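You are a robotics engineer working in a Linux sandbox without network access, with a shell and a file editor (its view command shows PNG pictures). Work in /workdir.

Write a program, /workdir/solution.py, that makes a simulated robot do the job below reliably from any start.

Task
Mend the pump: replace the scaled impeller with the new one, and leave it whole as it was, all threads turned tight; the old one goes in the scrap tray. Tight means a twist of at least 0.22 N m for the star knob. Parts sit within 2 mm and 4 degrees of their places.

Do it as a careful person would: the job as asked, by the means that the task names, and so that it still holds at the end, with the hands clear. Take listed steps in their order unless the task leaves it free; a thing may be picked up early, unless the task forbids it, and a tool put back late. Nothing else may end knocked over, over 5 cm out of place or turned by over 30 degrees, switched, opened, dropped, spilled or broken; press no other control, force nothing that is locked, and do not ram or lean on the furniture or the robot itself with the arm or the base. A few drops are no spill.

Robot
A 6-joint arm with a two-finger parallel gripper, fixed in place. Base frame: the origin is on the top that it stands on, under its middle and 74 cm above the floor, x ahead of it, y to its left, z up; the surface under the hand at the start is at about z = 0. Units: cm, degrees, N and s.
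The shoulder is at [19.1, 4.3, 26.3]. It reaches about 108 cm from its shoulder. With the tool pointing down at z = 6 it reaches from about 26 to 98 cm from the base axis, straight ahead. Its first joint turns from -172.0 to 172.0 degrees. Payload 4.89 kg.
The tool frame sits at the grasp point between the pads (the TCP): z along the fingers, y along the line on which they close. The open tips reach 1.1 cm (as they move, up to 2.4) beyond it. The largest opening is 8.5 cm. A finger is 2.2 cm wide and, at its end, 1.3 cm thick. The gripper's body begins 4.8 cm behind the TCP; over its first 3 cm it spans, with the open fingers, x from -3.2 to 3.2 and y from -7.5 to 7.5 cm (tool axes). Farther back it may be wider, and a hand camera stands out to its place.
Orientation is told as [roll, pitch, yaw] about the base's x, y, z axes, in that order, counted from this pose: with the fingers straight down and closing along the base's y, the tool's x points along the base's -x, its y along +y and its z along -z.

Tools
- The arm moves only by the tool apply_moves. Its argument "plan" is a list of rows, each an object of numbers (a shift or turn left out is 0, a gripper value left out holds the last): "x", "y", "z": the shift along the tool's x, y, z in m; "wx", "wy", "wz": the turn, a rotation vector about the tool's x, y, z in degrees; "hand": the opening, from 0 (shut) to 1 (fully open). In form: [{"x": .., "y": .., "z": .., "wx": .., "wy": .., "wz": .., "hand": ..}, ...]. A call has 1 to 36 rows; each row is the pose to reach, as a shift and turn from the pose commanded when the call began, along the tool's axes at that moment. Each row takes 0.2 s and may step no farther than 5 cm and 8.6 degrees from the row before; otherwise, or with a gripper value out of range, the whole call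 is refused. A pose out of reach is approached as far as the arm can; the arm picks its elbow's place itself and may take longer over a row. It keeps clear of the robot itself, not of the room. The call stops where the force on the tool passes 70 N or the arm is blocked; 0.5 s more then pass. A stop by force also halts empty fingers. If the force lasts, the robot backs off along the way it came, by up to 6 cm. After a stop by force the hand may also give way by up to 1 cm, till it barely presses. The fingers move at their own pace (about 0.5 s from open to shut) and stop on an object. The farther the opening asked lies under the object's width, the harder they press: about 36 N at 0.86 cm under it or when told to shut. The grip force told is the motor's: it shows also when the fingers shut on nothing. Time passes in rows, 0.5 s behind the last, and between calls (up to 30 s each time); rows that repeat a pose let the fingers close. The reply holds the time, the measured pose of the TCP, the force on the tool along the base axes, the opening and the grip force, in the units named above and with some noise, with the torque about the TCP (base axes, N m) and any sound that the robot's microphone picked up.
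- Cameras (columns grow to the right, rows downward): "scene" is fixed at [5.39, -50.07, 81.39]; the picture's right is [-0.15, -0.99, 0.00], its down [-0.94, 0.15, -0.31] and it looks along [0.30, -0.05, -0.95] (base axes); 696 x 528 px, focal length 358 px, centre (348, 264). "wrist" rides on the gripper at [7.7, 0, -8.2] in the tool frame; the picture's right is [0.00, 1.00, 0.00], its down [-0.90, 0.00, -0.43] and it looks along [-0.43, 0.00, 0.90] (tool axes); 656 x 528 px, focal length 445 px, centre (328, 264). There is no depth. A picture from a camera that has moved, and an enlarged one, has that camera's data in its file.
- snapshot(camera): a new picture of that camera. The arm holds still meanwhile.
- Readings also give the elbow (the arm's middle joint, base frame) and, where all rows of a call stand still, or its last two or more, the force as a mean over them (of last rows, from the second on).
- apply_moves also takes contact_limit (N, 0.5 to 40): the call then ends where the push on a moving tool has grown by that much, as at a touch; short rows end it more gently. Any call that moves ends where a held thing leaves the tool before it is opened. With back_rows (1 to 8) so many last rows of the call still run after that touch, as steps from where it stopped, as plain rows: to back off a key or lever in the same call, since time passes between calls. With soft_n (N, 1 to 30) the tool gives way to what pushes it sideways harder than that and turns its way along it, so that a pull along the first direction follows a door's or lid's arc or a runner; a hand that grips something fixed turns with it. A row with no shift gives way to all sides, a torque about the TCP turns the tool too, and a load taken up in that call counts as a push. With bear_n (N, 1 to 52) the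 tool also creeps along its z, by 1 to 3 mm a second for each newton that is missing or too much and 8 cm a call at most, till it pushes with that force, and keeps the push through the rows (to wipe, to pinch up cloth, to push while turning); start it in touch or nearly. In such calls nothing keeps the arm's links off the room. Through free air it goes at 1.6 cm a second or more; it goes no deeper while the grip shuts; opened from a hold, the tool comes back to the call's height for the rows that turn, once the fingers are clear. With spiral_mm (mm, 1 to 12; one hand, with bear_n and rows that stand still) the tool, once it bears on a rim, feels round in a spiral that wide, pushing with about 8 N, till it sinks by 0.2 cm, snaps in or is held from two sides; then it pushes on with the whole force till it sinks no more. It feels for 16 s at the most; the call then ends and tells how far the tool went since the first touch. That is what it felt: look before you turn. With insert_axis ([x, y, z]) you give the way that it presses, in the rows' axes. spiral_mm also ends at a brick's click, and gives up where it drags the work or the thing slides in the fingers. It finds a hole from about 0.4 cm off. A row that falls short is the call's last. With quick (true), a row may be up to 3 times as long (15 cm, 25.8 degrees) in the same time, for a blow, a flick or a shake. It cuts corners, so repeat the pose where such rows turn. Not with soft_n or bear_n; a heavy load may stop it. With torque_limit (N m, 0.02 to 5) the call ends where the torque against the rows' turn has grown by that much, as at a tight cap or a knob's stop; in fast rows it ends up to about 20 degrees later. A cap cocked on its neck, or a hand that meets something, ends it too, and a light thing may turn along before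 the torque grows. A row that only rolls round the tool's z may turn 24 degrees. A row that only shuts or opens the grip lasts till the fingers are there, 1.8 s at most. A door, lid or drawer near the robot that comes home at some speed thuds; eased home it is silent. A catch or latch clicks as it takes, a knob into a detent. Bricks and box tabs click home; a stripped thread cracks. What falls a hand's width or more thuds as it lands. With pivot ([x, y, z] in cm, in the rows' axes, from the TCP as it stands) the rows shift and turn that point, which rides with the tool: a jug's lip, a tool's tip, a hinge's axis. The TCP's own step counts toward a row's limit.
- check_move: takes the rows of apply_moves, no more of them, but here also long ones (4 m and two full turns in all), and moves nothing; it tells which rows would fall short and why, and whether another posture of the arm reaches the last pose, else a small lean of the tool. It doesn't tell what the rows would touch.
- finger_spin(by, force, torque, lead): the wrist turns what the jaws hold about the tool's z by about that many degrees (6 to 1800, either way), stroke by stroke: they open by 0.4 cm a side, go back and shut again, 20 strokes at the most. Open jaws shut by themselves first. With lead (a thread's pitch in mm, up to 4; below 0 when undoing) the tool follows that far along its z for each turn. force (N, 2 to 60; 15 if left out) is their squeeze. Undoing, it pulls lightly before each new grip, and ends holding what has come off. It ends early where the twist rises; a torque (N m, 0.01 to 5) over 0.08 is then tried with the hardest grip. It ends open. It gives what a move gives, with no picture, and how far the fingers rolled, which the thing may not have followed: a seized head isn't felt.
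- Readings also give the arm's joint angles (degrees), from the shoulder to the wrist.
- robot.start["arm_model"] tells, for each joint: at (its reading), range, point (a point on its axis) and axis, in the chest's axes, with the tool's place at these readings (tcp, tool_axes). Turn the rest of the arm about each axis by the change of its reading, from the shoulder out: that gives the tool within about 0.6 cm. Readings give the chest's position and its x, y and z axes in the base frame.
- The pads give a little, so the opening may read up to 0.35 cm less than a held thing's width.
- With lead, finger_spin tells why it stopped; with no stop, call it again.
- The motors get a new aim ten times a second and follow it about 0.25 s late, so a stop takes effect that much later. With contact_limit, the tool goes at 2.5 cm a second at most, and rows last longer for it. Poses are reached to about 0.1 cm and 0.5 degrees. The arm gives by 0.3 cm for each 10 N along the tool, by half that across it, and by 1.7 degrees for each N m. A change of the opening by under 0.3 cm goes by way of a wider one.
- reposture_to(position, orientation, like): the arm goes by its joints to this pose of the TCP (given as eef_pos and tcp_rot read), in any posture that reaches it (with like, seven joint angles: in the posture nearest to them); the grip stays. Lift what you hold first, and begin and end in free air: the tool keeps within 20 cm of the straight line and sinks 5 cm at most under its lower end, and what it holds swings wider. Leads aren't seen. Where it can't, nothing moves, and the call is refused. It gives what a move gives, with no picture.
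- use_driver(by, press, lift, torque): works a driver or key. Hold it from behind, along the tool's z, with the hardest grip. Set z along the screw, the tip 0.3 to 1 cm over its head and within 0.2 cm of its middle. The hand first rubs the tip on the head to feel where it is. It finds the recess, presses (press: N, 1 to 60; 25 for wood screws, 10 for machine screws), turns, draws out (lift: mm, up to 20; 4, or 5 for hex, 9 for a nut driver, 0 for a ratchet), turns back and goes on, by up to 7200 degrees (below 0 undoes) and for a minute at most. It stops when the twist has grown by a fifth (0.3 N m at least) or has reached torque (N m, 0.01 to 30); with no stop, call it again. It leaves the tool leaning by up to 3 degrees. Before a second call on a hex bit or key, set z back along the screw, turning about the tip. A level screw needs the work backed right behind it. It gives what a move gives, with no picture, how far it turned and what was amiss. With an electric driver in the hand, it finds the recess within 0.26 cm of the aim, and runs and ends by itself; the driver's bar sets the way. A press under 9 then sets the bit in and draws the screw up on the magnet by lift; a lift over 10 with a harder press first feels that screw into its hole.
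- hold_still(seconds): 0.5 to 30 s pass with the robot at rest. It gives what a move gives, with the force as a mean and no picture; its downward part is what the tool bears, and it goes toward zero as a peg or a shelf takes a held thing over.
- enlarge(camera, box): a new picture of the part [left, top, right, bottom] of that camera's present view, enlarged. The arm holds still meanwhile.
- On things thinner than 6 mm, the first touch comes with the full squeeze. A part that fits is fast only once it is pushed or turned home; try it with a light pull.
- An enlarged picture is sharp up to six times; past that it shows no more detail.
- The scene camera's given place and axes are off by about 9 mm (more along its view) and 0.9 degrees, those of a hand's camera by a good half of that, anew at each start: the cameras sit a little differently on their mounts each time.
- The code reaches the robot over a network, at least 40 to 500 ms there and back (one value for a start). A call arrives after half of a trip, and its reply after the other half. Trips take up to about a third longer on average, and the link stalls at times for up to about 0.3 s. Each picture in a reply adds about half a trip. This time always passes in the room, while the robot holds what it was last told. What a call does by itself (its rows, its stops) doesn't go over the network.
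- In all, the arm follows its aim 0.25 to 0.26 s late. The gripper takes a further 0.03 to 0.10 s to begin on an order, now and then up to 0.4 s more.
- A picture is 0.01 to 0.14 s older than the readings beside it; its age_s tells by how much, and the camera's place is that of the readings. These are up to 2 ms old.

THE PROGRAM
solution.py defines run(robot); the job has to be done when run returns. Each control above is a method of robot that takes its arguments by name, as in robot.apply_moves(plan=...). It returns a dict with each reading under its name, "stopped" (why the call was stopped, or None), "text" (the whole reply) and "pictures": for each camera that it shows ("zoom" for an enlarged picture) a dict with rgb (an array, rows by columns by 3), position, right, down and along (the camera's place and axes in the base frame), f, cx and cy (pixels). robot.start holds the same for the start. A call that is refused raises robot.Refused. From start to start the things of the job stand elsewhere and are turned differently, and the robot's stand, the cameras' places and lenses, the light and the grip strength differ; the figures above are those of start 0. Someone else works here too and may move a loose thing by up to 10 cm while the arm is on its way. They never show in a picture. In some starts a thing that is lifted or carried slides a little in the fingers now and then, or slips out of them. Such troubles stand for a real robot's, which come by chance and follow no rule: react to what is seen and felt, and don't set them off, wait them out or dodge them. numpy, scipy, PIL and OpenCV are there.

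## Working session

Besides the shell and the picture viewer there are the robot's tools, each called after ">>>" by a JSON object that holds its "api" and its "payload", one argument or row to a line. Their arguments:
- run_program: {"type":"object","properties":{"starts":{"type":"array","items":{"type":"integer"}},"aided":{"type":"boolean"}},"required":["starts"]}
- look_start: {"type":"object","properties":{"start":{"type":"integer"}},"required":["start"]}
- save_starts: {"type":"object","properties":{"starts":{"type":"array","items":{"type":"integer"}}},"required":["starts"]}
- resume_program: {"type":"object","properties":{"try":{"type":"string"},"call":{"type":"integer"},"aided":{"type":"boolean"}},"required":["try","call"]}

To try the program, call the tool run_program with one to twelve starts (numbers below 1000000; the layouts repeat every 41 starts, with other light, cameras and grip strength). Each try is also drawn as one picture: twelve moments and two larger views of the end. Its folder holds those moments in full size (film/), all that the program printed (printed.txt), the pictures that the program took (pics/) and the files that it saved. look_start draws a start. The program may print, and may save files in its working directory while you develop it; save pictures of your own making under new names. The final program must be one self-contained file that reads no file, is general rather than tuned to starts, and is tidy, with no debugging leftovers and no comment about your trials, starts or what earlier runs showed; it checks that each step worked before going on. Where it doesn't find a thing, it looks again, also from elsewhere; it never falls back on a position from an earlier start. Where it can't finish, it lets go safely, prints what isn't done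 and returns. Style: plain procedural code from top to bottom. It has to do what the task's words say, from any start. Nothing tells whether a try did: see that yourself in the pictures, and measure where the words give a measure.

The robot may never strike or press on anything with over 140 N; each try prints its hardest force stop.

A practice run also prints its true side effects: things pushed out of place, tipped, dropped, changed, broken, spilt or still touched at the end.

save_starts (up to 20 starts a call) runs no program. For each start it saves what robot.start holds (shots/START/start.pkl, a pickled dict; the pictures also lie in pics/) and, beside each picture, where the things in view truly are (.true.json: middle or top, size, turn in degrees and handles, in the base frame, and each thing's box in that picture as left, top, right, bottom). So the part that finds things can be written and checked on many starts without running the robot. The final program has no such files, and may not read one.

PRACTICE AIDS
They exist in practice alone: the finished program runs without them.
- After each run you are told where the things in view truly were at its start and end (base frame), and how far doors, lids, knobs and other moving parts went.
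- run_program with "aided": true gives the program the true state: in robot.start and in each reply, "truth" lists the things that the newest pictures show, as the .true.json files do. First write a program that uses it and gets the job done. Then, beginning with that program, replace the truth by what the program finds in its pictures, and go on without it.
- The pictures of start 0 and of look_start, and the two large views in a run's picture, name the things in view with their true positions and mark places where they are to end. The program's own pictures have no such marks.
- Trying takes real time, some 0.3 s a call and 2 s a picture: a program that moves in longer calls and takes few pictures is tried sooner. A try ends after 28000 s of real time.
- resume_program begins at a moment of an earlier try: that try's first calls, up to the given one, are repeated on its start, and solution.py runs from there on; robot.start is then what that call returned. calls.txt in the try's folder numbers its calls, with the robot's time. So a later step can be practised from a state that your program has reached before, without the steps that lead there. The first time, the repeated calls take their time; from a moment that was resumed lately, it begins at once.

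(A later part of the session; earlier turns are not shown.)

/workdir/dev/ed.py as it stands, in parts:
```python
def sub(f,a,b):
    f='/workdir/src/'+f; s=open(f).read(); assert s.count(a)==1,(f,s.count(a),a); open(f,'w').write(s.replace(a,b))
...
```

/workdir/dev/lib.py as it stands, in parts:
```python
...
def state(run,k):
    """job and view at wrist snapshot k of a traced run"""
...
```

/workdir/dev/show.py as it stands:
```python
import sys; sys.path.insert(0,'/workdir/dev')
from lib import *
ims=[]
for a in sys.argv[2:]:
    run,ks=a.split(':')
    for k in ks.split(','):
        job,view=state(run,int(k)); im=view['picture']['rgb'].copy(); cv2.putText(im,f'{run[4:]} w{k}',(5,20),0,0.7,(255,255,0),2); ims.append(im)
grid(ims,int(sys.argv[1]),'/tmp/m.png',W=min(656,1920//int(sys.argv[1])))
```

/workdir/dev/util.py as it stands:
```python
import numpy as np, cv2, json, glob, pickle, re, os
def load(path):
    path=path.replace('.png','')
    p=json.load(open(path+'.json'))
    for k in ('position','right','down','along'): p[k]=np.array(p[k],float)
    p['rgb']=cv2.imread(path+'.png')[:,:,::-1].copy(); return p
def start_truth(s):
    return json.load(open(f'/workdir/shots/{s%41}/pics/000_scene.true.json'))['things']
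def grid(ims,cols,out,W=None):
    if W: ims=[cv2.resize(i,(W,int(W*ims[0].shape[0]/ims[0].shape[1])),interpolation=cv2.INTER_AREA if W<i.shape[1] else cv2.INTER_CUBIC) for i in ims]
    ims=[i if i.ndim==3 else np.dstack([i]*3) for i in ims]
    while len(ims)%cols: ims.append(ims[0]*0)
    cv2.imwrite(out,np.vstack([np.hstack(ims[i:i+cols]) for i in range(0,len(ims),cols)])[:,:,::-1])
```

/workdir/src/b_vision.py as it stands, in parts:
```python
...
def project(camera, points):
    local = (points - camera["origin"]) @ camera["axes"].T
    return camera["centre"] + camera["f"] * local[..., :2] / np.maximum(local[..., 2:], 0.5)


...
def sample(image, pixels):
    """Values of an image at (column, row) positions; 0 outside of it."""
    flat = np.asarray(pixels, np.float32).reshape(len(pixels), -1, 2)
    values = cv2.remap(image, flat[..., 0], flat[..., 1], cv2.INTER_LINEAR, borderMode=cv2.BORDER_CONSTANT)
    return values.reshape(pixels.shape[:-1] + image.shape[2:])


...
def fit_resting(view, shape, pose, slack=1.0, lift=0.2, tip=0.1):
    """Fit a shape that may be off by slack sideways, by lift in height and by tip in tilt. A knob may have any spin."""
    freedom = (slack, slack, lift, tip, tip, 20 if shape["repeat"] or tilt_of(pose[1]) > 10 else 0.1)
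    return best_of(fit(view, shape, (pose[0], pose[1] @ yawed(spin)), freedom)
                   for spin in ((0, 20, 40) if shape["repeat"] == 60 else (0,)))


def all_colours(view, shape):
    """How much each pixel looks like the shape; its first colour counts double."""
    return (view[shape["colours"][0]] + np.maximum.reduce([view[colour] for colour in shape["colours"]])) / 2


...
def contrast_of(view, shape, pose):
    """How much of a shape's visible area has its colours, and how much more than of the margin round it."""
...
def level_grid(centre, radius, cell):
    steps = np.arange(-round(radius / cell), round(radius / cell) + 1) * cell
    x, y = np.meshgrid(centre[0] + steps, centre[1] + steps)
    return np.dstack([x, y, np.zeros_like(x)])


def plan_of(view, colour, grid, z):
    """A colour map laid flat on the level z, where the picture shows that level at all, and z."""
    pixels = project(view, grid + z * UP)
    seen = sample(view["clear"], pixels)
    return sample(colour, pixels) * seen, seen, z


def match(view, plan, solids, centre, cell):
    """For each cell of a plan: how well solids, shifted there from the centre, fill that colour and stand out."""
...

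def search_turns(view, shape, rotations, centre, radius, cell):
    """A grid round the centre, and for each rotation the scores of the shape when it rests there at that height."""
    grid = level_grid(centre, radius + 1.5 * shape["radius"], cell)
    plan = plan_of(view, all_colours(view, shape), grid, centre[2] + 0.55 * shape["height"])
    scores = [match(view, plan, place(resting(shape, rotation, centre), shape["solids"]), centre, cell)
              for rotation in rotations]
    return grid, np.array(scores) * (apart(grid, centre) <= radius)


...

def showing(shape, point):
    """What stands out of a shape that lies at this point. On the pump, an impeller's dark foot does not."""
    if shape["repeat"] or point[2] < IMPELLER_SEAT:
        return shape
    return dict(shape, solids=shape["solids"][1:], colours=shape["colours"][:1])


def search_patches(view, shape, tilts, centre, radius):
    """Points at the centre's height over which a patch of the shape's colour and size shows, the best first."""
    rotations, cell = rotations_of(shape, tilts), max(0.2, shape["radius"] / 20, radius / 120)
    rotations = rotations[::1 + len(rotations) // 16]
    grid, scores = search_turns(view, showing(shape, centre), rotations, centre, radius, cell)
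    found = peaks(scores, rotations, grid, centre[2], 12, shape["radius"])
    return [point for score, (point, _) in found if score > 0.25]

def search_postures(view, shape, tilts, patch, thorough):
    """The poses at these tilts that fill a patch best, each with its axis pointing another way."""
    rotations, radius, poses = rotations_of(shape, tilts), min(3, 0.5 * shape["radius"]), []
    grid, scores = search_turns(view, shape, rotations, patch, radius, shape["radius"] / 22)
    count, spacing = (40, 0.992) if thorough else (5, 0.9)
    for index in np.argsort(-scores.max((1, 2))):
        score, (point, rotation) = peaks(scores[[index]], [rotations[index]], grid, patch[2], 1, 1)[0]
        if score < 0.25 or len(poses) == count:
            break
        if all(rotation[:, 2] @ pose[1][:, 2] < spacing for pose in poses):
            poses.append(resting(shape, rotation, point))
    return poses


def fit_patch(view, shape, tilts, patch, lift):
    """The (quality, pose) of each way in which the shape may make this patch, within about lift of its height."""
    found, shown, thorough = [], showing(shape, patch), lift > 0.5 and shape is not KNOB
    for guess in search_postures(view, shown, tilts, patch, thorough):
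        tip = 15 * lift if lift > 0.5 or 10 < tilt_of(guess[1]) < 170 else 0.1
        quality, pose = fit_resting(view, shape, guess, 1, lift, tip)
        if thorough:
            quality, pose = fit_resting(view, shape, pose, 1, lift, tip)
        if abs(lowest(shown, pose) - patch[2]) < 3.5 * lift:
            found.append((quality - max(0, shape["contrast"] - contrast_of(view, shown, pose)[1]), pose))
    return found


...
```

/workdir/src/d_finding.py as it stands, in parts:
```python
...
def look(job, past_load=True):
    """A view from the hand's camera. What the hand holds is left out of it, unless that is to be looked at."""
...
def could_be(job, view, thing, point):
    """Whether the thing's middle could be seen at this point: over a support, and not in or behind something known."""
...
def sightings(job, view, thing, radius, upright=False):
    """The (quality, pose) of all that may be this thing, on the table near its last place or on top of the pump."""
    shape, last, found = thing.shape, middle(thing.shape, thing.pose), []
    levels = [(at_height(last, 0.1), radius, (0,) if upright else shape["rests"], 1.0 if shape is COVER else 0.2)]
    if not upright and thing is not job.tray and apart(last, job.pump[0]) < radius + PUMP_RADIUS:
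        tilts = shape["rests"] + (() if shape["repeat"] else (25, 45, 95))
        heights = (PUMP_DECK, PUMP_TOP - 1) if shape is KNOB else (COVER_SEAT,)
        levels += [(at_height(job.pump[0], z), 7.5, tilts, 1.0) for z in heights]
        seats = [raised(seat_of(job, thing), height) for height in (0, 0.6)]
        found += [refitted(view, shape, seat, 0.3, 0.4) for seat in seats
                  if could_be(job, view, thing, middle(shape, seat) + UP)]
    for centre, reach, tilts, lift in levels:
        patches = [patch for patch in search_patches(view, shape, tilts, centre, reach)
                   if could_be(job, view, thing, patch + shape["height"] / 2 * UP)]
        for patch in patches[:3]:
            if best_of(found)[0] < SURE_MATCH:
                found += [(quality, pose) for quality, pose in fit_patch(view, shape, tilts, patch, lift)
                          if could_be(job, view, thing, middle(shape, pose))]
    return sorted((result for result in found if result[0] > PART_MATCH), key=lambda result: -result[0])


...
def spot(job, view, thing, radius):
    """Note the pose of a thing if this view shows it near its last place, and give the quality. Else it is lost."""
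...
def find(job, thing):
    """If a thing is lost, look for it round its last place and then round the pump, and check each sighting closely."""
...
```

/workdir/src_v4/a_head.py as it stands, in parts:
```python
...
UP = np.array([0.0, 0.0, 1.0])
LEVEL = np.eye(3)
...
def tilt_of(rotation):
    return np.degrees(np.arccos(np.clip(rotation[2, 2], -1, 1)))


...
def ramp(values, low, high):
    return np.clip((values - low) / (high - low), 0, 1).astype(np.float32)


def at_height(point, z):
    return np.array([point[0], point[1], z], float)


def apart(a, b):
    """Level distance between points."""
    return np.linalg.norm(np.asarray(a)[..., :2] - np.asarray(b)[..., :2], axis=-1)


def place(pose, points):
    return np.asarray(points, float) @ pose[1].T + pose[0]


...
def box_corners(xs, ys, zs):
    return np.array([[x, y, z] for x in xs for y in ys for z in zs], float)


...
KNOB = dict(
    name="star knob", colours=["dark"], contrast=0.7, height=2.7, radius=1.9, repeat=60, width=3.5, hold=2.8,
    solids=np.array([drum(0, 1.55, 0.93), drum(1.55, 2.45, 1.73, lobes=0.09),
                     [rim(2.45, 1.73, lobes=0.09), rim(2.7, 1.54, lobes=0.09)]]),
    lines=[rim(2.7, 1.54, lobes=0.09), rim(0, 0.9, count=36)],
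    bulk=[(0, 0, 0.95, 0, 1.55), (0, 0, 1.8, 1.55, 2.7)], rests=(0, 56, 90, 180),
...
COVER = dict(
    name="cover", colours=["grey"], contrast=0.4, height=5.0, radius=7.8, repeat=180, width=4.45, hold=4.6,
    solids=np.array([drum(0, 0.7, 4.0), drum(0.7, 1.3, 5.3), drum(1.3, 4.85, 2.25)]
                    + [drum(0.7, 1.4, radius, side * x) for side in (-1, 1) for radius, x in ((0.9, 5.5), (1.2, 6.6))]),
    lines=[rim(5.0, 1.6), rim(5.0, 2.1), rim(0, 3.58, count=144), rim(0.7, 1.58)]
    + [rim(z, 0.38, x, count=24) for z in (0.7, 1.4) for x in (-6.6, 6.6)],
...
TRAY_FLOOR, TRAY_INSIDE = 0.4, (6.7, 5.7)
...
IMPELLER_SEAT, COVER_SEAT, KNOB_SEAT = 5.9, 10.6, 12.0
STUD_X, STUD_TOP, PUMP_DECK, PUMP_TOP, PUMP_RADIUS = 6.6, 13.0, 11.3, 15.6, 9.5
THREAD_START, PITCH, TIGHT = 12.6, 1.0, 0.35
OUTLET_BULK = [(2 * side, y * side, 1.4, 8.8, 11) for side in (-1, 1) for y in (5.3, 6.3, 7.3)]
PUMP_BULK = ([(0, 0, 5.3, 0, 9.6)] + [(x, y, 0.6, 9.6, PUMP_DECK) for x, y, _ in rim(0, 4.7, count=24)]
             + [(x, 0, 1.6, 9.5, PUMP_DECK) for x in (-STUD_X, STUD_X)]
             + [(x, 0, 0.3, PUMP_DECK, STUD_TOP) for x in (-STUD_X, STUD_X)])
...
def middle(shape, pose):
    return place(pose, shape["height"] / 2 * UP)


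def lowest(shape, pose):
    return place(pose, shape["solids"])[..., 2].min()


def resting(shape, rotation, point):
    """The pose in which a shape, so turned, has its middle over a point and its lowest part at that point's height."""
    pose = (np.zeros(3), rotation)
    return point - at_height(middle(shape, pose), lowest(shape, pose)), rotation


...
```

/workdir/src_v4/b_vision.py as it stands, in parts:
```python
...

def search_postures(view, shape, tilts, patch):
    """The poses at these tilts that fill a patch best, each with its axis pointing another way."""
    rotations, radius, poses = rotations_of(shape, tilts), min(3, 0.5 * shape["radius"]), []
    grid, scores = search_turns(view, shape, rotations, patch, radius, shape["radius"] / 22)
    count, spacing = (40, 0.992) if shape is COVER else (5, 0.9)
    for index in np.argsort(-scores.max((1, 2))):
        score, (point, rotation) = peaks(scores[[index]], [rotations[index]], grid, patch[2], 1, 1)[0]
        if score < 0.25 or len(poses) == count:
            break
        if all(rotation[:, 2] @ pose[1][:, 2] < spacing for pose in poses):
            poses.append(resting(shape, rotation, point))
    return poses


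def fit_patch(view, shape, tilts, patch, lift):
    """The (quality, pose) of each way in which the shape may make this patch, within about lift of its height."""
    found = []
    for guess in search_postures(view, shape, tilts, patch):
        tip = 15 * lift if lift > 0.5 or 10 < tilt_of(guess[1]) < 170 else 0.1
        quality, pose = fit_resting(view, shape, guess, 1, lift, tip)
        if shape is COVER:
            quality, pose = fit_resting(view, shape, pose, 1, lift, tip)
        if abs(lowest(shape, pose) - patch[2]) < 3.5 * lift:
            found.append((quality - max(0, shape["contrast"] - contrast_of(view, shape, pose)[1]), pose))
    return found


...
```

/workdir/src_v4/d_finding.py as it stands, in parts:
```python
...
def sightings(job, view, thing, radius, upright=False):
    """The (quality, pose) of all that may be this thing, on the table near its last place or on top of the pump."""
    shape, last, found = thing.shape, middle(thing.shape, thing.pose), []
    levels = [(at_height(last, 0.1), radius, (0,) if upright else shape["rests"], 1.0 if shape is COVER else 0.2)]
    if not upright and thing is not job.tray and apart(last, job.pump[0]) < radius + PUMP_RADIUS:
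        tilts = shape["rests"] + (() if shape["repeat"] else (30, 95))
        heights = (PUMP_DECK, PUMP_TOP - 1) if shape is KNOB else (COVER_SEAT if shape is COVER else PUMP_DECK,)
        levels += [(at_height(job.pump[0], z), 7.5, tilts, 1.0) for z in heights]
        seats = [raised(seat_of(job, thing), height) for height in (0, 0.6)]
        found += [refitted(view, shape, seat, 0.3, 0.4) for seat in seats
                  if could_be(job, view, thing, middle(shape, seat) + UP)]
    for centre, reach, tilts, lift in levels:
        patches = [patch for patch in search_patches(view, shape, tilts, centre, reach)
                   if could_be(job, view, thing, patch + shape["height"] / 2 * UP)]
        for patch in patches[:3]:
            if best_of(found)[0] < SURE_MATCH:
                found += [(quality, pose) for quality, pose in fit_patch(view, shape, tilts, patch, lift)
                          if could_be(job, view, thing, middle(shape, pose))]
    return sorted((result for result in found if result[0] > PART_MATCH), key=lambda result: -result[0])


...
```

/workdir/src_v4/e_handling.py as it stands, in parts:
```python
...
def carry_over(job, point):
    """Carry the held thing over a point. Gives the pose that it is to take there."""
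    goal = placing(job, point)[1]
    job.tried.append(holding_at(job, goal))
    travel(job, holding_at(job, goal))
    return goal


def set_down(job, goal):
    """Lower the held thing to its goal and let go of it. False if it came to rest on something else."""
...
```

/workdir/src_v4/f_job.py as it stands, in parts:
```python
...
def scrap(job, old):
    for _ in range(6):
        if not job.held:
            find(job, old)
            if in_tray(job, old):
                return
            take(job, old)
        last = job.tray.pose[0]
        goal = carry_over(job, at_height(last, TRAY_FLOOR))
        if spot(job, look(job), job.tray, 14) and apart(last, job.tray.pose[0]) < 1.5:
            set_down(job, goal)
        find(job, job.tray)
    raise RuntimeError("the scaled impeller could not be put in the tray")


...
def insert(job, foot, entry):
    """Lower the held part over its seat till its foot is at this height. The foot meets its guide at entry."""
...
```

```bash
cd /workdir; python dev/show.py 4 028_start9:32,33,34,41 028_start29:38,40,41,42; sed -n 926,960p runs/028_start0/log.txt | grep -v snaps | cut -c1-190; sed -n 644,752p runs/028_start0/log.txt | grep -v "snaps\|apply" | cut -c1-170 | head -50
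```

```text
CASE {'name': 'new impeller', 'centre': [29.5, -66.4, 13.0], 'size': [7.0, 7.0, 7.0], 'yaw': -164.0, 'tilt': 0, 'foot_top_z': [9.5, 16.5]}
  >put_aside new impeller
    >find new impeller
      #425 apply 6  t1935 [29.51, -66.35, 31.99] [-0.2, 0.0, -90.4] F [-0.7, 0.4, -0.4] Tz -0.02 w 8.48 j7 9.0 
      <sightings 6 [[0.68 (29.30 -63.54 17.05 y-92.2 t142.5@-86)] [0.56 (30.18 -66.86 7.89 y-151.3 t22.9@-157)] [0.55 (29.38 -67.71 9.69 y89.1 t22.4@85)]]
      #427 apply 3  t1954 [29.39, -65.66, 29.16] [0.3, -0.1, -80.9] F [0.1, 0.1, 0.0] Tz 0.01 w 8.48 j7 -0.7 
        <sightings 1 [[0.71 (29.21 -63.50 16.56 y-90.3 t140.0@-85)]]
      <spot new impeller 5 -> 0.71 q0.37 pose=(29.21 -63.50 16.56 y-90.3 t140.0@-85)
    <find new impeller -> None q0.37 pose=(29.21 -63.50 16.56 y-90.3 t140.0@-85)
    >take new impeller
      <choose_grasp new impeller -> G(28.88 -64.29 16.73 y71.1 t18.8@158) w3.0 s145 
      #429 apply 30  t1977 [25.87, -63.16, 26.29] [-18.5, 0.4, 69.4] F [0.1, -0.4, 0.7] Tz 0.0 w 5.2 j7 -159.0 
      #430 apply 2  t1978 [25.87, -63.13, 26.13] [-18.8, 0.8, 71.1] F [0.2, -0.3, 0.4] Tz 0.04 w 5.2 j7 -161.0 
      #431 apply 1 {'contact_limit': 5} t1979 [25.86, -63.12, 26.25] [-18.8, 0.8, 71.1] F [-0.1, 0.2, 0.1] Tz 0.0 w 5.2 j7 -160.9 
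        <sightings 4 [[0.63 (26.65 -67.46 16.14 y22.8 t136.1@20)] [0.62 (31.76 -65.56 10.64 y-154.7 t45.2@-159)] [0.61 (26.84 -67.67 16.17 y22.4 t137.3@25)]]
      <spot new impeller 14 -> 0.63 q0.23 pose=(26.65 -67.46 16.14 y22.8 t136.1@20)
      #433 apply 1  t1998 [25.87, -63.12, 26.23] [-18.8, 0.8, 71.1] F [-0.7, 0.1, -0.4] Tz 0.0 w 5.2 j7 -160.9 
      <choose_grasp new impeller -> G(28.40 -66.81 16.19 y-159.8 t36.1@20) w3.0 s100 
      #434 apply 30  t2005 [31.1, -64.22, 24.96] [-17.8, -7.2, -77.7] F [0.2, 0.0, 0.6] Tz 0.07 w 5.2 j7 4.4 
      #435 apply 19  t2009 [33.9, -64.85, 24.22] [0.0, -36.2, -159.7] F [0.9, -0.6, -0.1] Tz 0.01 w 5.2 j7 94.5 
      #436 apply 1 {'contact_limit': 5} t2010 [33.91, -64.83, 24.35] [0.0, -36.2, -159.7] F [-0.2, 0.6, 0.7] Tz 0.0 w 5.2 j7 94.5 
        <sightings 2 [[0.52 (31.39 -63.82 15.30 y-126.4 t124.6@-129)] [0.52 (27.15 -64.29 11.84 y-33.7 t66.0@-37)]]
      <spot new impeller 14 -> 0.52 q0.30 pose=(31.39 -63.82 15.30 y-126.4 t124.6@-129)
      #438 apply 1  t2030 [33.91, -64.83, 24.34] [0.0, -36.2, -159.7] F [-0.6, 0.3, -0.1] Tz -0.03 w 5.2 j7 94.5 
      <choose_grasp new impeller -> G(30.25 -65.23 15.72 y51.3 t24.6@-129) w3.0 s100 
      #439 apply 30  t2037 [29.55, -67.35, 24.8] [9.3, 2.0, -14.3] F [-0.3, -0.3, -0.5] Tz -0.04 w 5.2 j7 -67.8 
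      #440 apply 17  t2041 [27.61, -68.47, 24.79] [-0.2, -24.7, 51.1] F [0.9, -0.3, 0.7] Tz 0.02 w 5.2 j7 -142.4 
      #441 apply 1 {'contact_limit': 5} t2042 [27.62, -68.46, 24.79] [-0.1, -24.7, 51.0] F [-0.3, -0.3, 0.5] Tz 0.01 w 5.2 j7 -142.3 
        <sightings 1 [[0.57 (26.01 -66.47 15.38 y0.2 t126.3@1)]]
      <spot new impeller 14 -> 0.57 q0.29 pose=(26.01 -66.47 15.38 y0.2 t126.3@1)
    <take -> None 
      TRUE scaled impeller [30.5, -47.3] y5.0 t1 z15.0
    <carry_over [30.51, -47.4, 0.4] -> (30.51 -47.40 0.40 y9.9 t0.0@-140) 
      <sightings 0 []
    <spot scrap tray 14 -> 0.00 q0.00 pose=(30.51 -47.40 0.04 y172.7 t0.0@61)
    >find scrap tray
      TRUE scaled impeller [29.0, -49.1] y14.0 t44 z22.6
      TRUE scaled impeller [29.0, -49.2] y14.0 t44 z22.6
      <sightings 1 [[0.72 (30.44 -47.54 -0.10 y172.9 t0.0@121)]]
      TRUE scaled impeller [28.8, -49.0] y9.0 t44 z17.1
      TRUE scaled impeller [28.8, -49.0] y9.0 t44 z17.2
        <sightings 1 [[0.85 (30.45 -47.49 -0.12 y172.9 t0.0@77)]]
      <spot scrap tray 5 -> 0.85 q0.00 pose=(30.45 -47.49 -0.12 y172.9 t0.0@77)
    <find scrap tray -> None q0.00 pose=(30.45 -47.49 -0.12 y172.9 t0.0@77)
      TRUE scaled impeller [30.4, -47.5] y34.0 t1 z15.0
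    <carry_over [30.45, -47.49, 0.4] -> (30.45 -47.49 0.40 y39.9 t0.0@-119) 
      <sightings 0 []
    <spot scrap tray 14 -> 0.00 q0.00 pose=(30.45 -47.49 -0.12 y172.9 t0.0@77)
    >find scrap tray
      TRUE scaled impeller [29.8, -49.8] y38.0 t44 z22.6
      <sightings 1 [[0.74 (30.42 -47.63 -0.07 y172.6 t0.0@121)]]
      TRUE scaled impeller [29.7, -49.8] y39.0 t44 z17.2
        <sightings 1 [[0.74 (30.44 -47.64 -0.05 y172.7 t0.0@123)]]
      <spot scrap tray 5 -> 0.74 q0.00 pose=(30.44 -47.64 -0.05 y172.7 t0.0@123)
    <find scrap tray -> None q0.00 pose=(30.44 -47.64 -0.05 y172.7 t0.0@123)
      TRUE scaled impeller [30.4, -47.7] y64.0 t1 z14.9
    <carry_over [30.44, -47.64, 0.4] -> (30.44 -47.64 0.40 y69.9 t0.0@-90) 
      <sightings 0 []
    <spot scrap tray 14 -> 0.00 q0.00 pose=(30.44 -47.64 -0.05 y172.7 t0.0@123)
    >find scrap tray
      TRUE scaled impeller [30.6, -49.9] y60.0 t44 z22.5
      TRUE scaled impeller [30.6, -49.9] y60.0 t44 z22.6
      <sightings 1 [[0.77 (30.45 -47.62 -0.03 y172.8 t0.0@83)]]
      TRUE scaled impeller [31.0, -50.0] y69.0 t44 z17.2
        <sightings 1 [[0.75 (30.48 -47.60 -0.06 y173.0 t0.0@-1)]]
      <spot scrap tray 5 -> 0.75 q0.00 pose=(30.48 -47.60 -0.06 y173.0 t0.0@-1)
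    <find scrap tray -> None q0.00 pose=(30.48 -47.60 -0.06 y173.0 t0.0@-1)
      TRUE scaled impeller [30.6, -47.6] y95.0 t1 z15.0
    <carry_over [30.48, -47.6, 0.4] -> (30.48 -47.60 0.40 y99.9 t0.0@-63) 
      <sightings 0 []
    <spot scrap tray 14 -> 0.00 q0.00 pose=(30.48 -47.60 -0.06 y173.0 t0.0@-1)
    >find scrap tray
      TRUE scaled impeller [31.4, -49.6] y78.0 t44 z22.5
      <sightings 1 [[0.79 (30.48 -47.52 -0.02 y172.9 t0.0@55)]]
      TRUE scaled impeller [30.9, -49.8] y65.0 t44 z17.2
        <sightings 1 [[0.77 (30.47 -47.59 -0.05 y173.0 t0.0@49)]]
      <spot scrap tray 5 -> 0.77 q0.00 pose=(30.47 -47.59 -0.05 y173.0 t0.0@49)
    <find scrap tray -> None q0.00 pose=(30.47 -47.59 -0.05 y173.0 t0.0@49)
      TRUE scaled impeller [30.5, -47.6] y121.0 t1 z15.0
    <carry_over [30.47, -47.59, 0.4] -> (30.47 -47.59 0.40 y129.9 t0.0@-23) 
```

View /tmp/m.png

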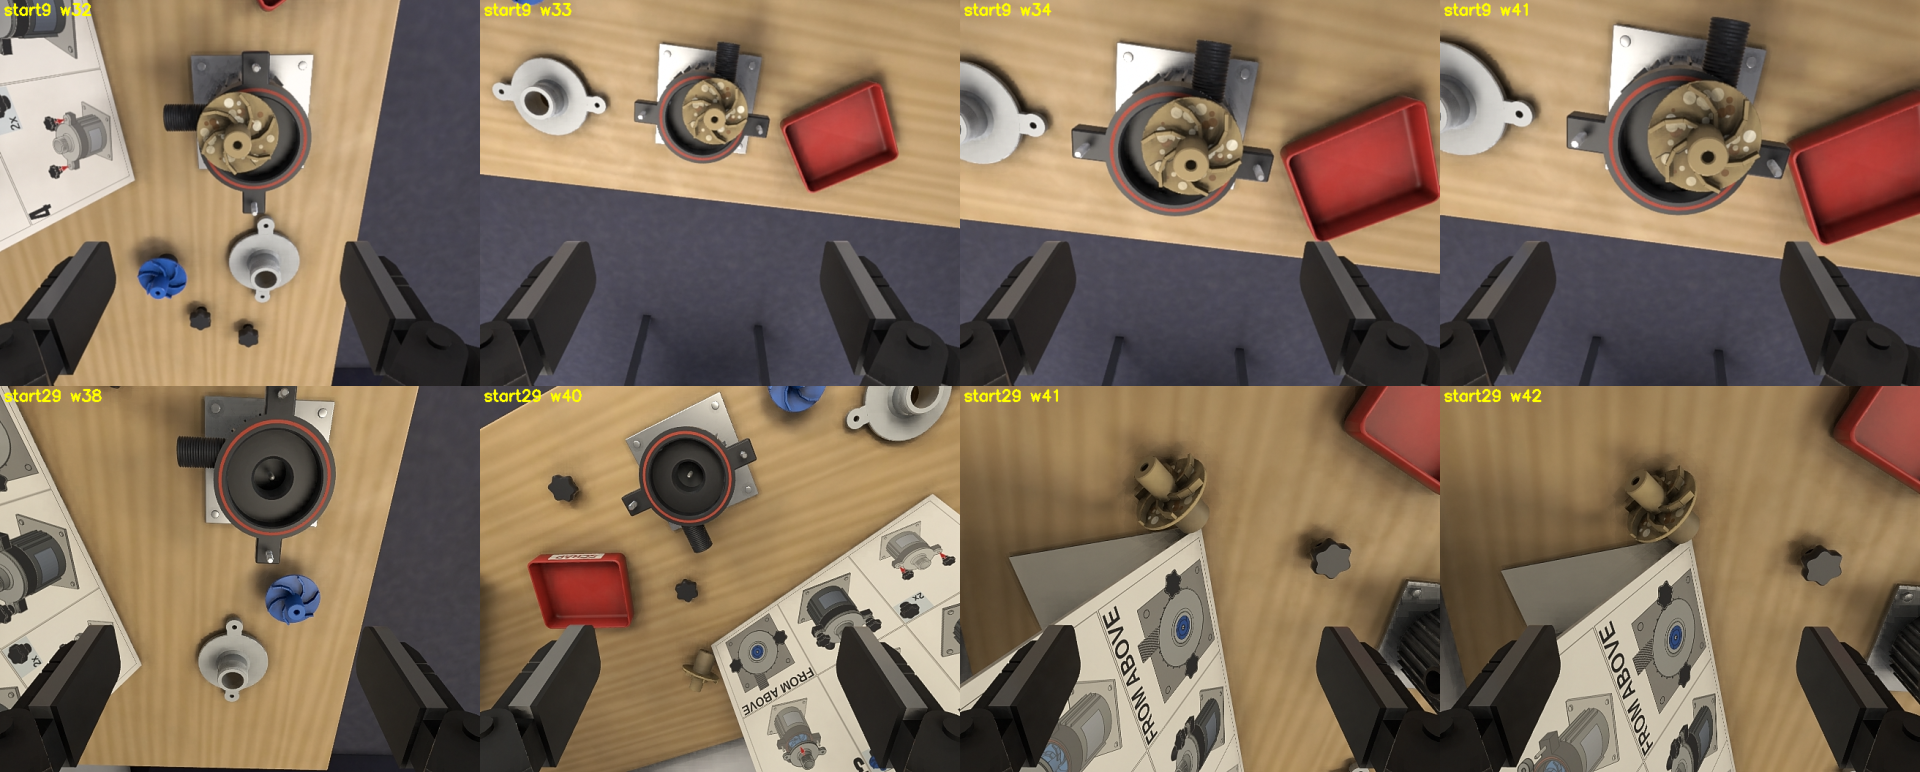

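```bash
cd /workdir; cp src_v4/b_vision.py src_v4/d_finding.py src/; python - <<'E'
import sys; sys.path.insert(0,'dev')
from ed import *
p='b_vision.py'
sub(p,'''def search_turns(view, shape, rotations, centre, radius, cell):
    """A grid round the centre, and for each rotation the scores of the shape when it rests there at that height."""
    grid = level_grid(centre, radius + 1.5 * shape["radius"], cell)
    plan = plan_of(view, all_colours(view, shape), grid, centre[2] + 0.55 * shape["height"])
    scores = [match(view, plan, place(resting(shape, rotation, centre), shape["solids"]), centre, cell)
''','''def showing(shape, point):
    """What stands out of a shape that rests at this point. In the pump, an impeller's dark foot does not."""
    if shape["repeat"] or point[2] < IMPELLER_SEAT:
        return shape
    return dict(shape, solids=shape["solids"][1:], colours=shape["colours"][:1])


def search_turns(view, shape, rotations, centre, radius, cell):
    """A grid round the centre, and for each rotation the scores of the shape when it rests there at that height."""
    grid, shown = level_grid(centre, radius + 1.5 * shape["radius"], cell), showing(shape, centre)
    plan = plan_of(view, all_colours(view, shown), grid, centre[2] + 0.55 * shape["height"])
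    scores = [match(view, plan, place(resting(shape, rotation, centre), shown["solids"]), centre, cell)
''')
sub(p,'''def search_postures(view, shape, tilts, patch):''','''def search_postures(view, shape, tilts, patch, thorough):''')
sub(p,'''(40, 0.992) if shape is COVER else (5, 0.9)''','''(40, 0.992) if thorough else (5, 0.9)''')
sub(p,'''    found = []
    for guess in search_postures(view, shape, tilts, patch):
''','''    found, thorough = [], lift > 0.5 and shape is not KNOB
    for guess in search_postures(view, shape, tilts, patch, thorough):
''')
sub(p,'''        if shape is COVER:
            quality, pose = fit_resting(view, shape, pose, 1, lift, tip)
        if abs(lowest(shape, pose) - patch[2]) < 3.5 * lift:
            found.append((quality - max(0, shape["contrast"] - contrast_of(view, shape, pose)[1]), pose))
''','''        if thorough:
            quality, pose = fit_resting(view, shape, pose, 1, lift, tip)
        if abs(lowest(shape, pose) - patch[2]) < 3.5 * lift:
            contrast = contrast_of(view, showing(shape, patch), pose)[1]
            found.append((quality - max(0, shape["contrast"] - contrast), pose))
''')
p='d_finding.py'
sub(p,'''(() if shape["repeat"] else (30, 95))''','''(() if shape["repeat"] else (25, 45, 95))''')
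sub(p,'''(COVER_SEAT if shape is COVER else PUMP_DECK,)''','''(COVER_SEAT if shape is COVER else PUMP_FLOOR,)''')
p='a_head.py'
sub(p,'''STUD_X, STUD_TOP, PUMP_DECK, PUMP_TOP, PUMP_RADIUS = 6.6, 13.0, 11.3, 15.6, 9.5''','''STUD_X, STUD_TOP, PUMP_FLOOR, PUMP_DECK, PUMP_TOP, PUMP_RADIUS = 6.6, 13.0, 9.5, 11.3, 15.6, 9.5''')
sub(p,'''[(0, 0, 5.3, 0, 9.6)] + [(x, y, 0.6, 9.6, PUMP_DECK)''','''[(0, 0, 5.3, 0, PUMP_FLOOR)] + [(x, y, 0.6, PUMP_FLOOR, PUMP_DECK)''')
sub(p,'''(x, 0, 1.6, 9.5, PUMP_DECK)''','''(x, 0, 1.6, PUMP_FLOOR, PUMP_DECK)''')
p='f_job.py'
sub(p,'''        last = job.tray.pose[0]
        goal = carry_over(job, at_height(last, TRAY_FLOOR))
        if spot(job, look(job), job.tray, 14) and apart(last, job.tray.pose[0]) < 1.5:
            set_down(job, goal)
        find(job, job.tray)
''','''        point = at_height(job.tray.pose[0], TRAY_FLOOR)
        goal = carry_over(job, point)
        seen = spot(job, look(job), job.tray, 14)
        find(job, job.tray)
        if apart(point, job.tray.pose[0]) < 1.5:
            set_down(job, goal if seen else carry_over(job, point))
''')
E
nproc; cat > dev/c2.py <<'E'
import os; os.environ['OMP_NUM_THREADS']='1'; os.environ['OPENBLAS_NUM_THREADS']='1'
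import sys; sys.path.insert(0,'/workdir/dev')
from lib import *
import re,time,ast
from multiprocessing import Pool
cv2.setNumThreads(1)
cases=[]
for d in sorted(glob.glob('/workdir/runs/028_*')):
    L=open(d+'/log.txt').read().split('\n')
    for i,l in enumerate(L):
        if l.startswith('CASE {'):
            t=ast.literal_eval(l[5:]); ks=[]
            for m in L[i+1:]:
                if 'take_hold' in m or 'take ' in m: break
                g=re.search(r'snaps wrist w(\d+)',m)
                if g: ks.append(int(g[1]))
            if t['centre'][2]>10: cases+=[(os.path.basename(d),k,t) for k in ks[:3]]
def one(c):
    run,k,t=c; job,view=state(run,k); part=job.new if 'new' in t['name'] else job.old; shape=part.shape
    part.pose=(at_height(t['centre'],9),LEVEL); part.lost=True
    if sample(view['clear'],project(view,np.array([t['centre']])))[0]<0.5: return None
    t0=time.time(); R=sightings(job,view,part,8)
    if not R: return (run,k,t,0,9,99,0,time.time()-t0)
    q,po=R[0]; rival=max([r[0] for r in R if r[1][1][:,2]@po[1][:,2]<0.9],default=0)
    return (run,k,t,q,np.linalg.norm(middle(shape,po)-t['centre']),tilt_of(po[1])-t['tilt'],rival,time.time()-t0)
if __name__=='__main__':
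    with Pool(4) as p: res=[r for r in p.map(one,cases,1) if r]
    good=0
    for run,k,t,q,e,dt,rival,s in res:
        ok=e<1.5 and abs(dt)<10; good+=ok
        if not ok or '-v' in sys.argv: print(run[4:],k,t['name'][:3],t['tilt'],'q%.2f e%.1f dt%.0f rival%.2f %.0fs'%(q,e,dt,rival,s),'' if ok else 'BAD')
    print(good,len(res),'mean s %.1f'%np.mean([r[-1] for r in res]))
E
time python dev/c2.py -v
```

```text
2
start0 32 sca 69 q0.65 e0.8 dt-7 rival0.57 34s 
start0 33 sca 69 q0.55 e1.3 dt-26 rival0.52 25s BAD
start0 34 sca 69 q0.61 e1.4 dt-8 rival0.54 34s 
start0 66 sca 39 q0.67 e0.4 dt-3 rival0.57 31s 
start0 67 sca 39 q0.57 e2.0 dt81 rival0.57 27s BAD
start0 68 sca 39 q0.57 e0.7 dt6 rival0.55 26s 
start0 90 sca 52 q0.56 e0.4 dt14 rival0.54 26s BAD
start0 91 sca 52 q0.00 e9.0 dt99 rival0.00 27s BAD
start0 92 sca 52 q0.51 e0.8 dt-6 rival0.00 29s 
start0 149 new 51 q0.70 e0.7 dt-3 rival0.56 28s 
start0 150 new 51 q0.72 e0.5 dt-3 rival0.56 32s 
start0 162 new 0 q0.86 e0.3 dt0 rival0.62 9s 
start0 163 new 0 q0.87 e0.2 dt0 rival0.71 11s 
start16 45 sca 71 q0.72 e1.3 dt20 rival0.00 30s BAD
start16 46 sca 71 q0.64 e0.4 dt-9 rival0.53 21s 
start16 65 sca 0 q0.73 e0.3 dt2 rival0.61 28s 
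start16 66 sca 0 q0.71 e0.3 dt1 rival0.63 27s 
start16 67 sca 0 q0.77 e0.4 dt1 rival0.70 9s 
start16 197 new 52 q0.78 e0.2 dt-3 rival0.65 11s 
start16 198 new 52 q0.73 e0.3 dt-3 rival0.63 29s 
start20 45 sca 40 q0.71 e0.4 dt-3 rival0.69 32s 
start20 46 sca 40 q0.77 e0.4 dt-2 rival0.59 13s 
start20 84 new 51 q0.71 e0.3 dt-2 rival0.58 22s 
start20 85 new 51 q0.73 e0.3 dt-1 rival0.63 33s 
start20 97 new 52 q0.86 e0.3 dt-1 rival0.55 10s 
start20 98 new 52 q0.84 e0.6 dt-2 rival0.63 13s 
start25 32 sca 51 q0.68 e0.5 dt-3 rival0.67 32s 
start25 33 sca 51 q0.67 e0.4 dt-7 rival0.54 22s 
start25 46 sca 52 q0.72 e0.2 dt-0 rival0.60 29s 
start25 47 sca 52 q0.74 e0.2 dt-1 rival0.52 29s 
start25 59 sca 53 q0.69 e2.1 dt-24 rival0.61 28s BAD
start25 60 sca 53 q0.67 e0.3 dt-3 rival0.58 26s 
start25 76 new 0 q0.73 e0.4 dt1 rival0.55 27s 
start25 77 new 0 q0.83 e0.3 dt0 rival0.55 10s 
start25 78 new 0 q0.83 e0.3 dt0 rival0.60 10s 
start25 115 new 50 q0.73 e0.5 dt-3 rival0.62 27s 
start25 116 new 50 q0.69 e0.5 dt-3 rival0.53 29s 
start25 128 new 0 q0.84 e0.3 dt0 rival0.64 9s 
start25 129 new 0 q0.82 e0.3 dt0 rival0.55 10s 
start25 130 new 0 q0.83 e0.3 dt0 rival0.58 10s 
start29 32 sca 50 q0.80 e0.3 dt-1 rival0.61 13s 
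start29 33 sca 50 q0.82 e0.2 dt-0 rival0.59 12s 
start9 32 sca 0 q0.66 e0.3 dt1 rival0.00 23s 
start9 33 sca 0 q0.74 e0.5 dt1 rival0.65 22s 
start9 34 sca 0 q0.72 e0.3 dt0 rival0.56 20s 
39 45 mean s 22.3
real	4m18.579s
user	8m27.466s
sys	0m0.919s
```

```bash
cd /workdir; grep -h "<spot scaled impeller 14" runs/02[2347]_*/log.txt | awk '{print $6}' | sort -n | tr '\n' ' '; echo; grep -h "<spot new impeller 8" runs/02[2347]_*/log.txt | awk '{print $6}' | sort -n | tr '\n' ' '; cat > /tmp/t.py <<'E'
import sys; sys.path.insert(0,'/workdir/dev')
from lib import *
for k in (41,42):
    job,view=state('028_start29',k); part=job.old; shape=part.shape
    print([t for t in job.truth if 'scaled' in t['name']], job.fixtures[-1][1][0])
    P=search_patches(view,shape,shape['rests'],np.array([7.5,-58.3,0.1]),6)
    for p in P[:3]:
        print(p,could_be(job,view,part,p+3.5*UP),[(round(float(q),2),middle(shape,po).round(1).tolist(),round(tilt_of(po[1])),np.round(contrast_of(view,shape,po),2).tolist(),could_be(job,view,part,middle(shape,po))) for q,po in fit_patch(view,shape,shape['rests'],p,0.2)])
im=np.hstack([view['picture']['rgb'],np.dstack([view['tan'],view['dark'],view['wood']])*255]).astype(np.uint8)
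cv2.imwrite('/tmp/m.png',im[...,::-1])
E
python /tmp/t.py
```

```text
0.61 0.61 0.62 0.62 0.64 0.64 0.64 0.65 0.66 0.70 0.70 0.73 0.74 0.74 0.74 0.76 0.76 0.76 0.77 0.79 0.79 0.80 0.81 0.81 0.82 0.82 0.83 0.83 0.83 0.84 0.84 0.84 0.84 0.84 0.85 0.85 0.85 0.86 0.86 0.86 0.86 0.87 0.88 0.88 0.88 0.88 
0.52 0.65 0.65 0.65 0.74 0.75 0.77 0.77 0.77 0.79 0.80 0.80 0.82 0.82 0.82 0.84 0.85 0.85 0.86 0.86 0.86 0.87 0.87 0.87 0.88 0.88 0.88 0.88 0.89 0.89 0.89 0.90 0.90 0.90 0.91 0.91 0.92 0.92 0.92 0.92 0.92 0.94 0.94 0.94 0.95 0.95 [{'name': 'scaled impeller', 'centre': [7.5, -58.3, 3.0], 'size': [7.0, 7.0, 7.0], 'yaw': -177.0, 'tilt': 62, 'foot_top_z': [-1.8, 7.8]}] [ 30.3  -68.63   0.  ]
[  5.9 -58.1   0.1] True [(0.28, [6.4, -58.5, 3.2], 131, [0.7699999809265137, 0.27000001072883606], True), (0.41, [6.2, -58.5, 3.2], 131, [0.7699999809265137, 0.3100000023841858], True), (0.39, [6.4, -58.4, 3.1], 64, [0.7900000214576721, 0.23000000417232513], True), (0.19, [6.4, -58.4, 3.6], 0, [0.7400000095367432, 0.3100000023841858], True), (0.25, [6.0, -58.3, 3.0], 130, [0.7699999809265137, 0.25999999046325684], True)]
[  7.1 -61.5   0.1] True [(0.33, [7.2, -61.1, 3.1], 64, [0.8100000023841858, 0.33000001311302185], True), (0.19, [6.9, -62.1, 3.1], 128, [0.8100000023841858, 0.2800000011920929], True), (0.23, [7.4, -60.8, 3.1], 62, [0.8399999737739563, 0.3199999928474426], True), (0.19, [7.3, -61.9, 3.1], 63, [0.7599999904632568, 0.2800000011920929], True), (0.29, [7.2, -62.2, 3.1], 62, [0.7400000095367432, 0.2800000011920929], True)]
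[  9.5 -58.9   0.1] True [(0.22, [8.1, -58.0, 3.1], 62, [0.7300000190734863, 0.28999999165534973], True), (0.23, [8.5, -60.1, 3.1], 63, [0.7300000190734863, 0.3100000023841858], True), (0.29, [7.8, -59.5, 3.2], 67, [0.8199999928474426, 0.23999999463558197], True), (0.25, [8.5, -60.4, 3.0], 59, [0.6899999976158142, 0.30000001192092896], True), (0.32, [8.3, -58.0, 3.1], 133, [0.6800000071525574, 0.23000000417232513], True)]
[{'name': 'scaled impeller', 'centre': [7.5, -58.3, 3.0], 'size': [7.0, 7.0, 7.0], 'yaw': -177.0, 'tilt': 62, 'foot_top_z': [-1.8, 7.8]}] [ 30.3  -68.63   0.  ]
[  6.1 -58.3   0.1] True [(0.38, [6.2, -58.2, 3.2], 130, [0.7799999713897705, 0.3700000047683716], True), (0.32, [6.3, -58.4, 3.1], 131, [0.8100000023841858, 0.3199999928474426], True), (0.22, [6.3, -58.4, 3.5], 0, [0.7599999904632568, 0.3400000035762787], True), (0.38, [6.4, -58.3, 3.0], 59, [0.800000011920929, 0.23000000417232513], True), (0.26, [6.2, -58.3, 2.9], 57, [0.8100000023841858, 0.28999999165534973], True)]
[  7.1 -61.7   0.1] True [(0.25, [7.6, -61.1, 3.0], 60, [0.7900000214576721, 0.3100000023841858], True), (0.28, [7.5, -60.7, 3.1], 62, [0.8399999737739563, 0.33000001311302185], True), (0.14, [6.3, -62.2, 3.1], 129, [0.800000011920929, 0.30000001192092896], True), (0.13, [6.1, -61.8, 3.1], 62, [0.7900000214576721, 0.2800000011920929], True), (0.3, [6.0, -61.5, 3.2], 132, [0.75, 0.3100000023841858], True)]
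[  9.5 -57.3   0.1] True [(0.17, [7.8, -57.9, 3.1], 63, [0.75, 0.3100000023841858], True), (0.16, [8.3, -56.3, 3.0], 60, [0.5600000023841858, 0.3100000023841858], True), (0.15, [8.7, -59.3, 3.1], 64, [0.7200000286102295, 0.20000000298023224], True), (0.22, [8.2, -57.9, 3.2], 132, [0.6800000071525574, 0.25999999046325684], True), (0.02, [8.0, -57.4, 3.1], 63, [0.6299999952316284, 0.2199999988079071], True)]
```

View /tmp/m.png

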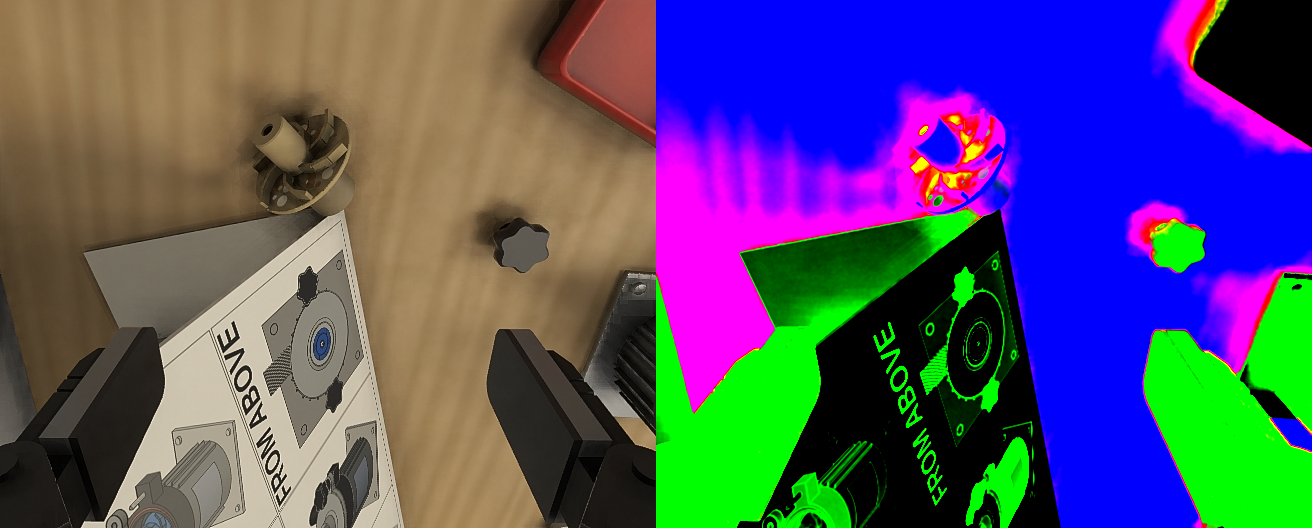

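```bash
cd /workdir; cat > /tmp/t.py <<'E'
import sys; sys.path.insert(0,'/workdir/dev')
from lib import *
import time
ks=[]
for k in range(38,75):
    job,view=state('028_start29',k)
    if sample(view['clear'],project(view,np.array([[7.5,-58.3,3.0]])))[0]>0.5: ks.append(k)
print(ks)
for k in ks[:7]:
    job,view=state('028_start29',k); part=job.old; shape=dict(part.shape,contrast=0)
    P=search_patches(view,shape,shape['rests'],np.array([7.5,-58.3,0.1]),6)
    R=[]; t0=time.time()
    for p in P[:1]:
        for g in search_postures(view,shape,shape['rests'],p,True):
            q,po=fit_resting(view,shape,g,1,0.2,3); q,po=fit_resting(view,shape,po,1,0.2,3); R.append((q,po))
    R.sort(key=lambda r:-r[0])
    print(k,view['origin'].round(),len(R),round(time.time()-t0,1),[(round(float(q),2),middle(shape,po).round(1).tolist(),round(tilt_of(po[1])),round(float(contrast_of(view,shape,po)[1]),2)) for q,po in R[:4]])
E
python /tmp/t.py
```

```text
[40, 41, 42, 44, 46, 49, 52, 53, 58, 59, 62, 67, 69, 71, 74]
40 [ 46. -47.  48.] 40 3.0 [(0.67, [10.0, -57.5, 3.1], 130, 0.31), (0.65, [9.0, -58.0, 3.2], 131, 0.26), (0.62, [10.0, -57.6, 3.0], 62, 0.3), (0.61, [10.0, -58.0, 3.1], 131, 0.26)]
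41 [  5. -53.  30.] 40 3.6 [(0.62, [6.0, -58.0, 2.9], 53, 0.34), (0.54, [6.4, -58.2, 3.0], 127, 0.17), (0.52, [6.4, -58.4, 3.1], 65, 0.22), (0.52, [6.3, -58.4, 3.2], 131, 0.32)]
42 [  4. -53.  30.] 40 3.5 [(0.61, [6.4, -58.3, 2.9], 58, 0.24), (0.57, [5.9, -58.0, 3.0], 57, 0.26), (0.52, [6.4, -58.1, 3.2], 138, 0.26), (0.51, [6.2, -58.5, 2.8], 58, 0.21)]
44 [ 67. -41.  48.] 40 2.7 [(0.68, [10.1, -57.8, 3.1], 128, 0.29), (0.66, [10.1, -57.8, 3.1], 128, 0.3), (0.65, [9.7, -56.4, 3.2], 131, 0.27), (0.64, [11.3, -55.0, 3.1], 63, 0.27)]
46 [ 55. -22.  48.] 40 2.5 [(0.73, [7.7, -58.0, 3.1], 60, 0.08), (0.66, [9.6, -57.0, 3.2], 132, 0.34), (0.66, [9.4, -57.1, 3.1], 131, 0.34), (0.64, [10.4, -55.7, 3.1], 62, 0.28)]
49 [ 10. -45.  48.] 40 2.5 [(0.61, [6.9, -61.7, 3.2], 67, 0.36), (0.61, [6.8, -62.5, 3.2], 68, 0.3), (0.61, [7.3, -61.3, 3.0], 61, 0.27), (0.6, [6.9, -60.9, 3.1], 130, 0.24)]
52 [ 24. -46.  48.] 40 2.7 [(0.54, [7.5, -60.5, 3.2], 132, 0.32), (0.53, [8.4, -61.4, 3.1], 63, 0.3), (0.52, [8.0, -60.4, 3.0], 127, 0.32), (0.5, [7.2, -61.7, 3.1], 65, 0.33)]
```

```bash
cd /workdir; cat > dev/c3.py <<'E'
import os; os.environ['OMP_NUM_THREADS']='1'; os.environ['OPENBLAS_NUM_THREADS']='1'
import sys; sys.path.insert(0,'/workdir/dev')
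from lib import *
import gzip
out=[]
for d in sorted(glob.glob('/workdir/runs/02[78]_*')):
    last=None
    for k in range(1,len(glob.glob(d+'/st/*.pkl'))+1):
        s=pickle.load(gzip.open(f'{d}/st/{k}.pkl'))
        for t in s['truth'] or []:
            if t['name']=='scaled impeller' and s['held'] is not s['old'] and 'box' in t and t['centre'][2]<6:
                out.append((os.path.basename(d),k,t))
pickle.dump(out,open('/tmp/scaled.pkl','wb'))
import collections
print(collections.Counter((r,tuple(np.round(t['centre'])),t['tilt']) for r,k,t in out))
E
python dev/c3.py | sed 's/np.float64//g' | fold -w 200 | head -30
```

```text
Counter()
```

```bash
cd /workdir; sed -i "s/ and 'box' in t//" dev/c3.py; python dev/c3.py | sed 's/np.float64//g' | fold -w 200 | head -30
```

```text
Counter({('027_start18', ((28.0), (-20.0), (4.0)), 0): 141, ('028_start29', ((8.0), (-58.0), (3.0)), 62): 135, ('028_start0', ((31.0), (-47.0), (4.0)), 0): 120, ('027_start20', ((24.0), (-46.0), (4.0)
), 0): 94, ('027_start13', ((39.0), (17.0), (4.0)), 0): 75, ('028_start25', ((20.0), (31.0), (4.0)), 0): 70, ('027_start0', ((31.0), (-47.0), (4.0)), 0): 68, ('027_start29', ((25.0), (-45.0), (3.0)), 
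62): 50, ('028_start20', ((24.0), (-46.0), (4.0)), 0): 43, ('027_start29', ((15.0), (-35.0), (4.0)), 0): 41, ('027_start27', ((26.0), (-46.0), (4.0)), 0): 39, ('027_start7', ((25.0), (-44.0), (4.0)), 
0): 37, ('028_start16', ((14.0), (-43.0), (4.0)), 0): 34, ('027_start25', ((18.0), (34.0), (3.0)), 130): 16, ('028_start0', ((12.0), (-84.0), (4.0)), 0): 12, ('027_start9', ((30.0), (23.0), (4.0)), 0)
: 9, ('028_start20', ((13.0), (-67.0), (4.0)), 0): 8, ('028_start25', ((38.0), (13.0), (4.0)), 0): 8, ('027_start29', ((42.0), (-64.0), (4.0)), 0): 4, ('028_start16', ((29.0), (-42.0), (4.0)), 0): 4, 
('028_start16', ((30.0), (-43.0), (4.0)), 0): 4, ('028_start16', ((30.0), (-42.0), (4.0)), 0): 4})
```

```bash
cd /workdir; cat > /tmp/t.py <<'E'
import os; os.environ['OMP_NUM_THREADS']='1'
import sys; sys.path.insert(0,'/workdir/dev')
from lib import *
out=pickle.load(open('/tmp/scaled.pkl','rb'))
sel=[];seen={}
for r,k,t in out:
    key=(r,tuple(np.round(np.array(t['centre'])/3)),t['tilt'])
    job_tray=None
    seen.setdefault(key,[]).append((r,k,t))
cases=[]
for key,v in seen.items():
    n=0
    for r,k,t in v:
        job,view=state(r,k)
        c=np.array(t['centre'])
        if sample(view['clear'],project(view,c+box_corners((-2,2),(-2,2),(0,)))).min()>0.5 and job.held is None and apart(c,job.hand[0])<32:
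            cases.append((r,k,t)); n+=1
            if n==(7 if t['tilt'] else 2): break
pickle.dump(cases,open('/tmp/scaled2.pkl','wb')); print(len(cases))
def busy(rgb):
    light=np.log(cv2.GaussianBlur(rgb.astype(np.float32),(0,0),0.8)+6)[...,1]
    k=cv2.getStructuringElement(cv2.MORPH_ELLIPSE,(5,5))
    g=cv2.morphologyEx(light,cv2.MORPH_GRADIENT,np.ones((3,3)))
    return cv2.morphologyEx(ramp(g,0.08,0.2),cv2.MORPH_CLOSE,cv2.getStructuringElement(cv2.MORPH_ELLIPSE,(21,21)))
ims=[]
for r,k,t in [c for c in cases if c[2]['tilt']][::2]+[c for c in cases if not c[2]['tilt']][::4]:
    job,view=state(r,k); u=project(view,np.array(t['centre'])); rgb=view['picture']['rgb']
    b=busy(rgb)
    row=[cv2.getRectSubPix(np.ascontiguousarray(x),(240,240),tuple(map(float,u))) for x in (rgb,(np.dstack([view['tan'],b,view['dark']])*255).astype(np.uint8))]
    ims.append(np.hstack(row))
ims=ims[:16]; ims+= [np.zeros_like(ims[0])]*(16-len(ims))
cv2.imwrite('/tmp/m.png',np.vstack([np.hstack(ims[i:i+4]) for i in range(0,16,4)])[...,::-1])
E
python /tmp/t.py
```

```text
52
```

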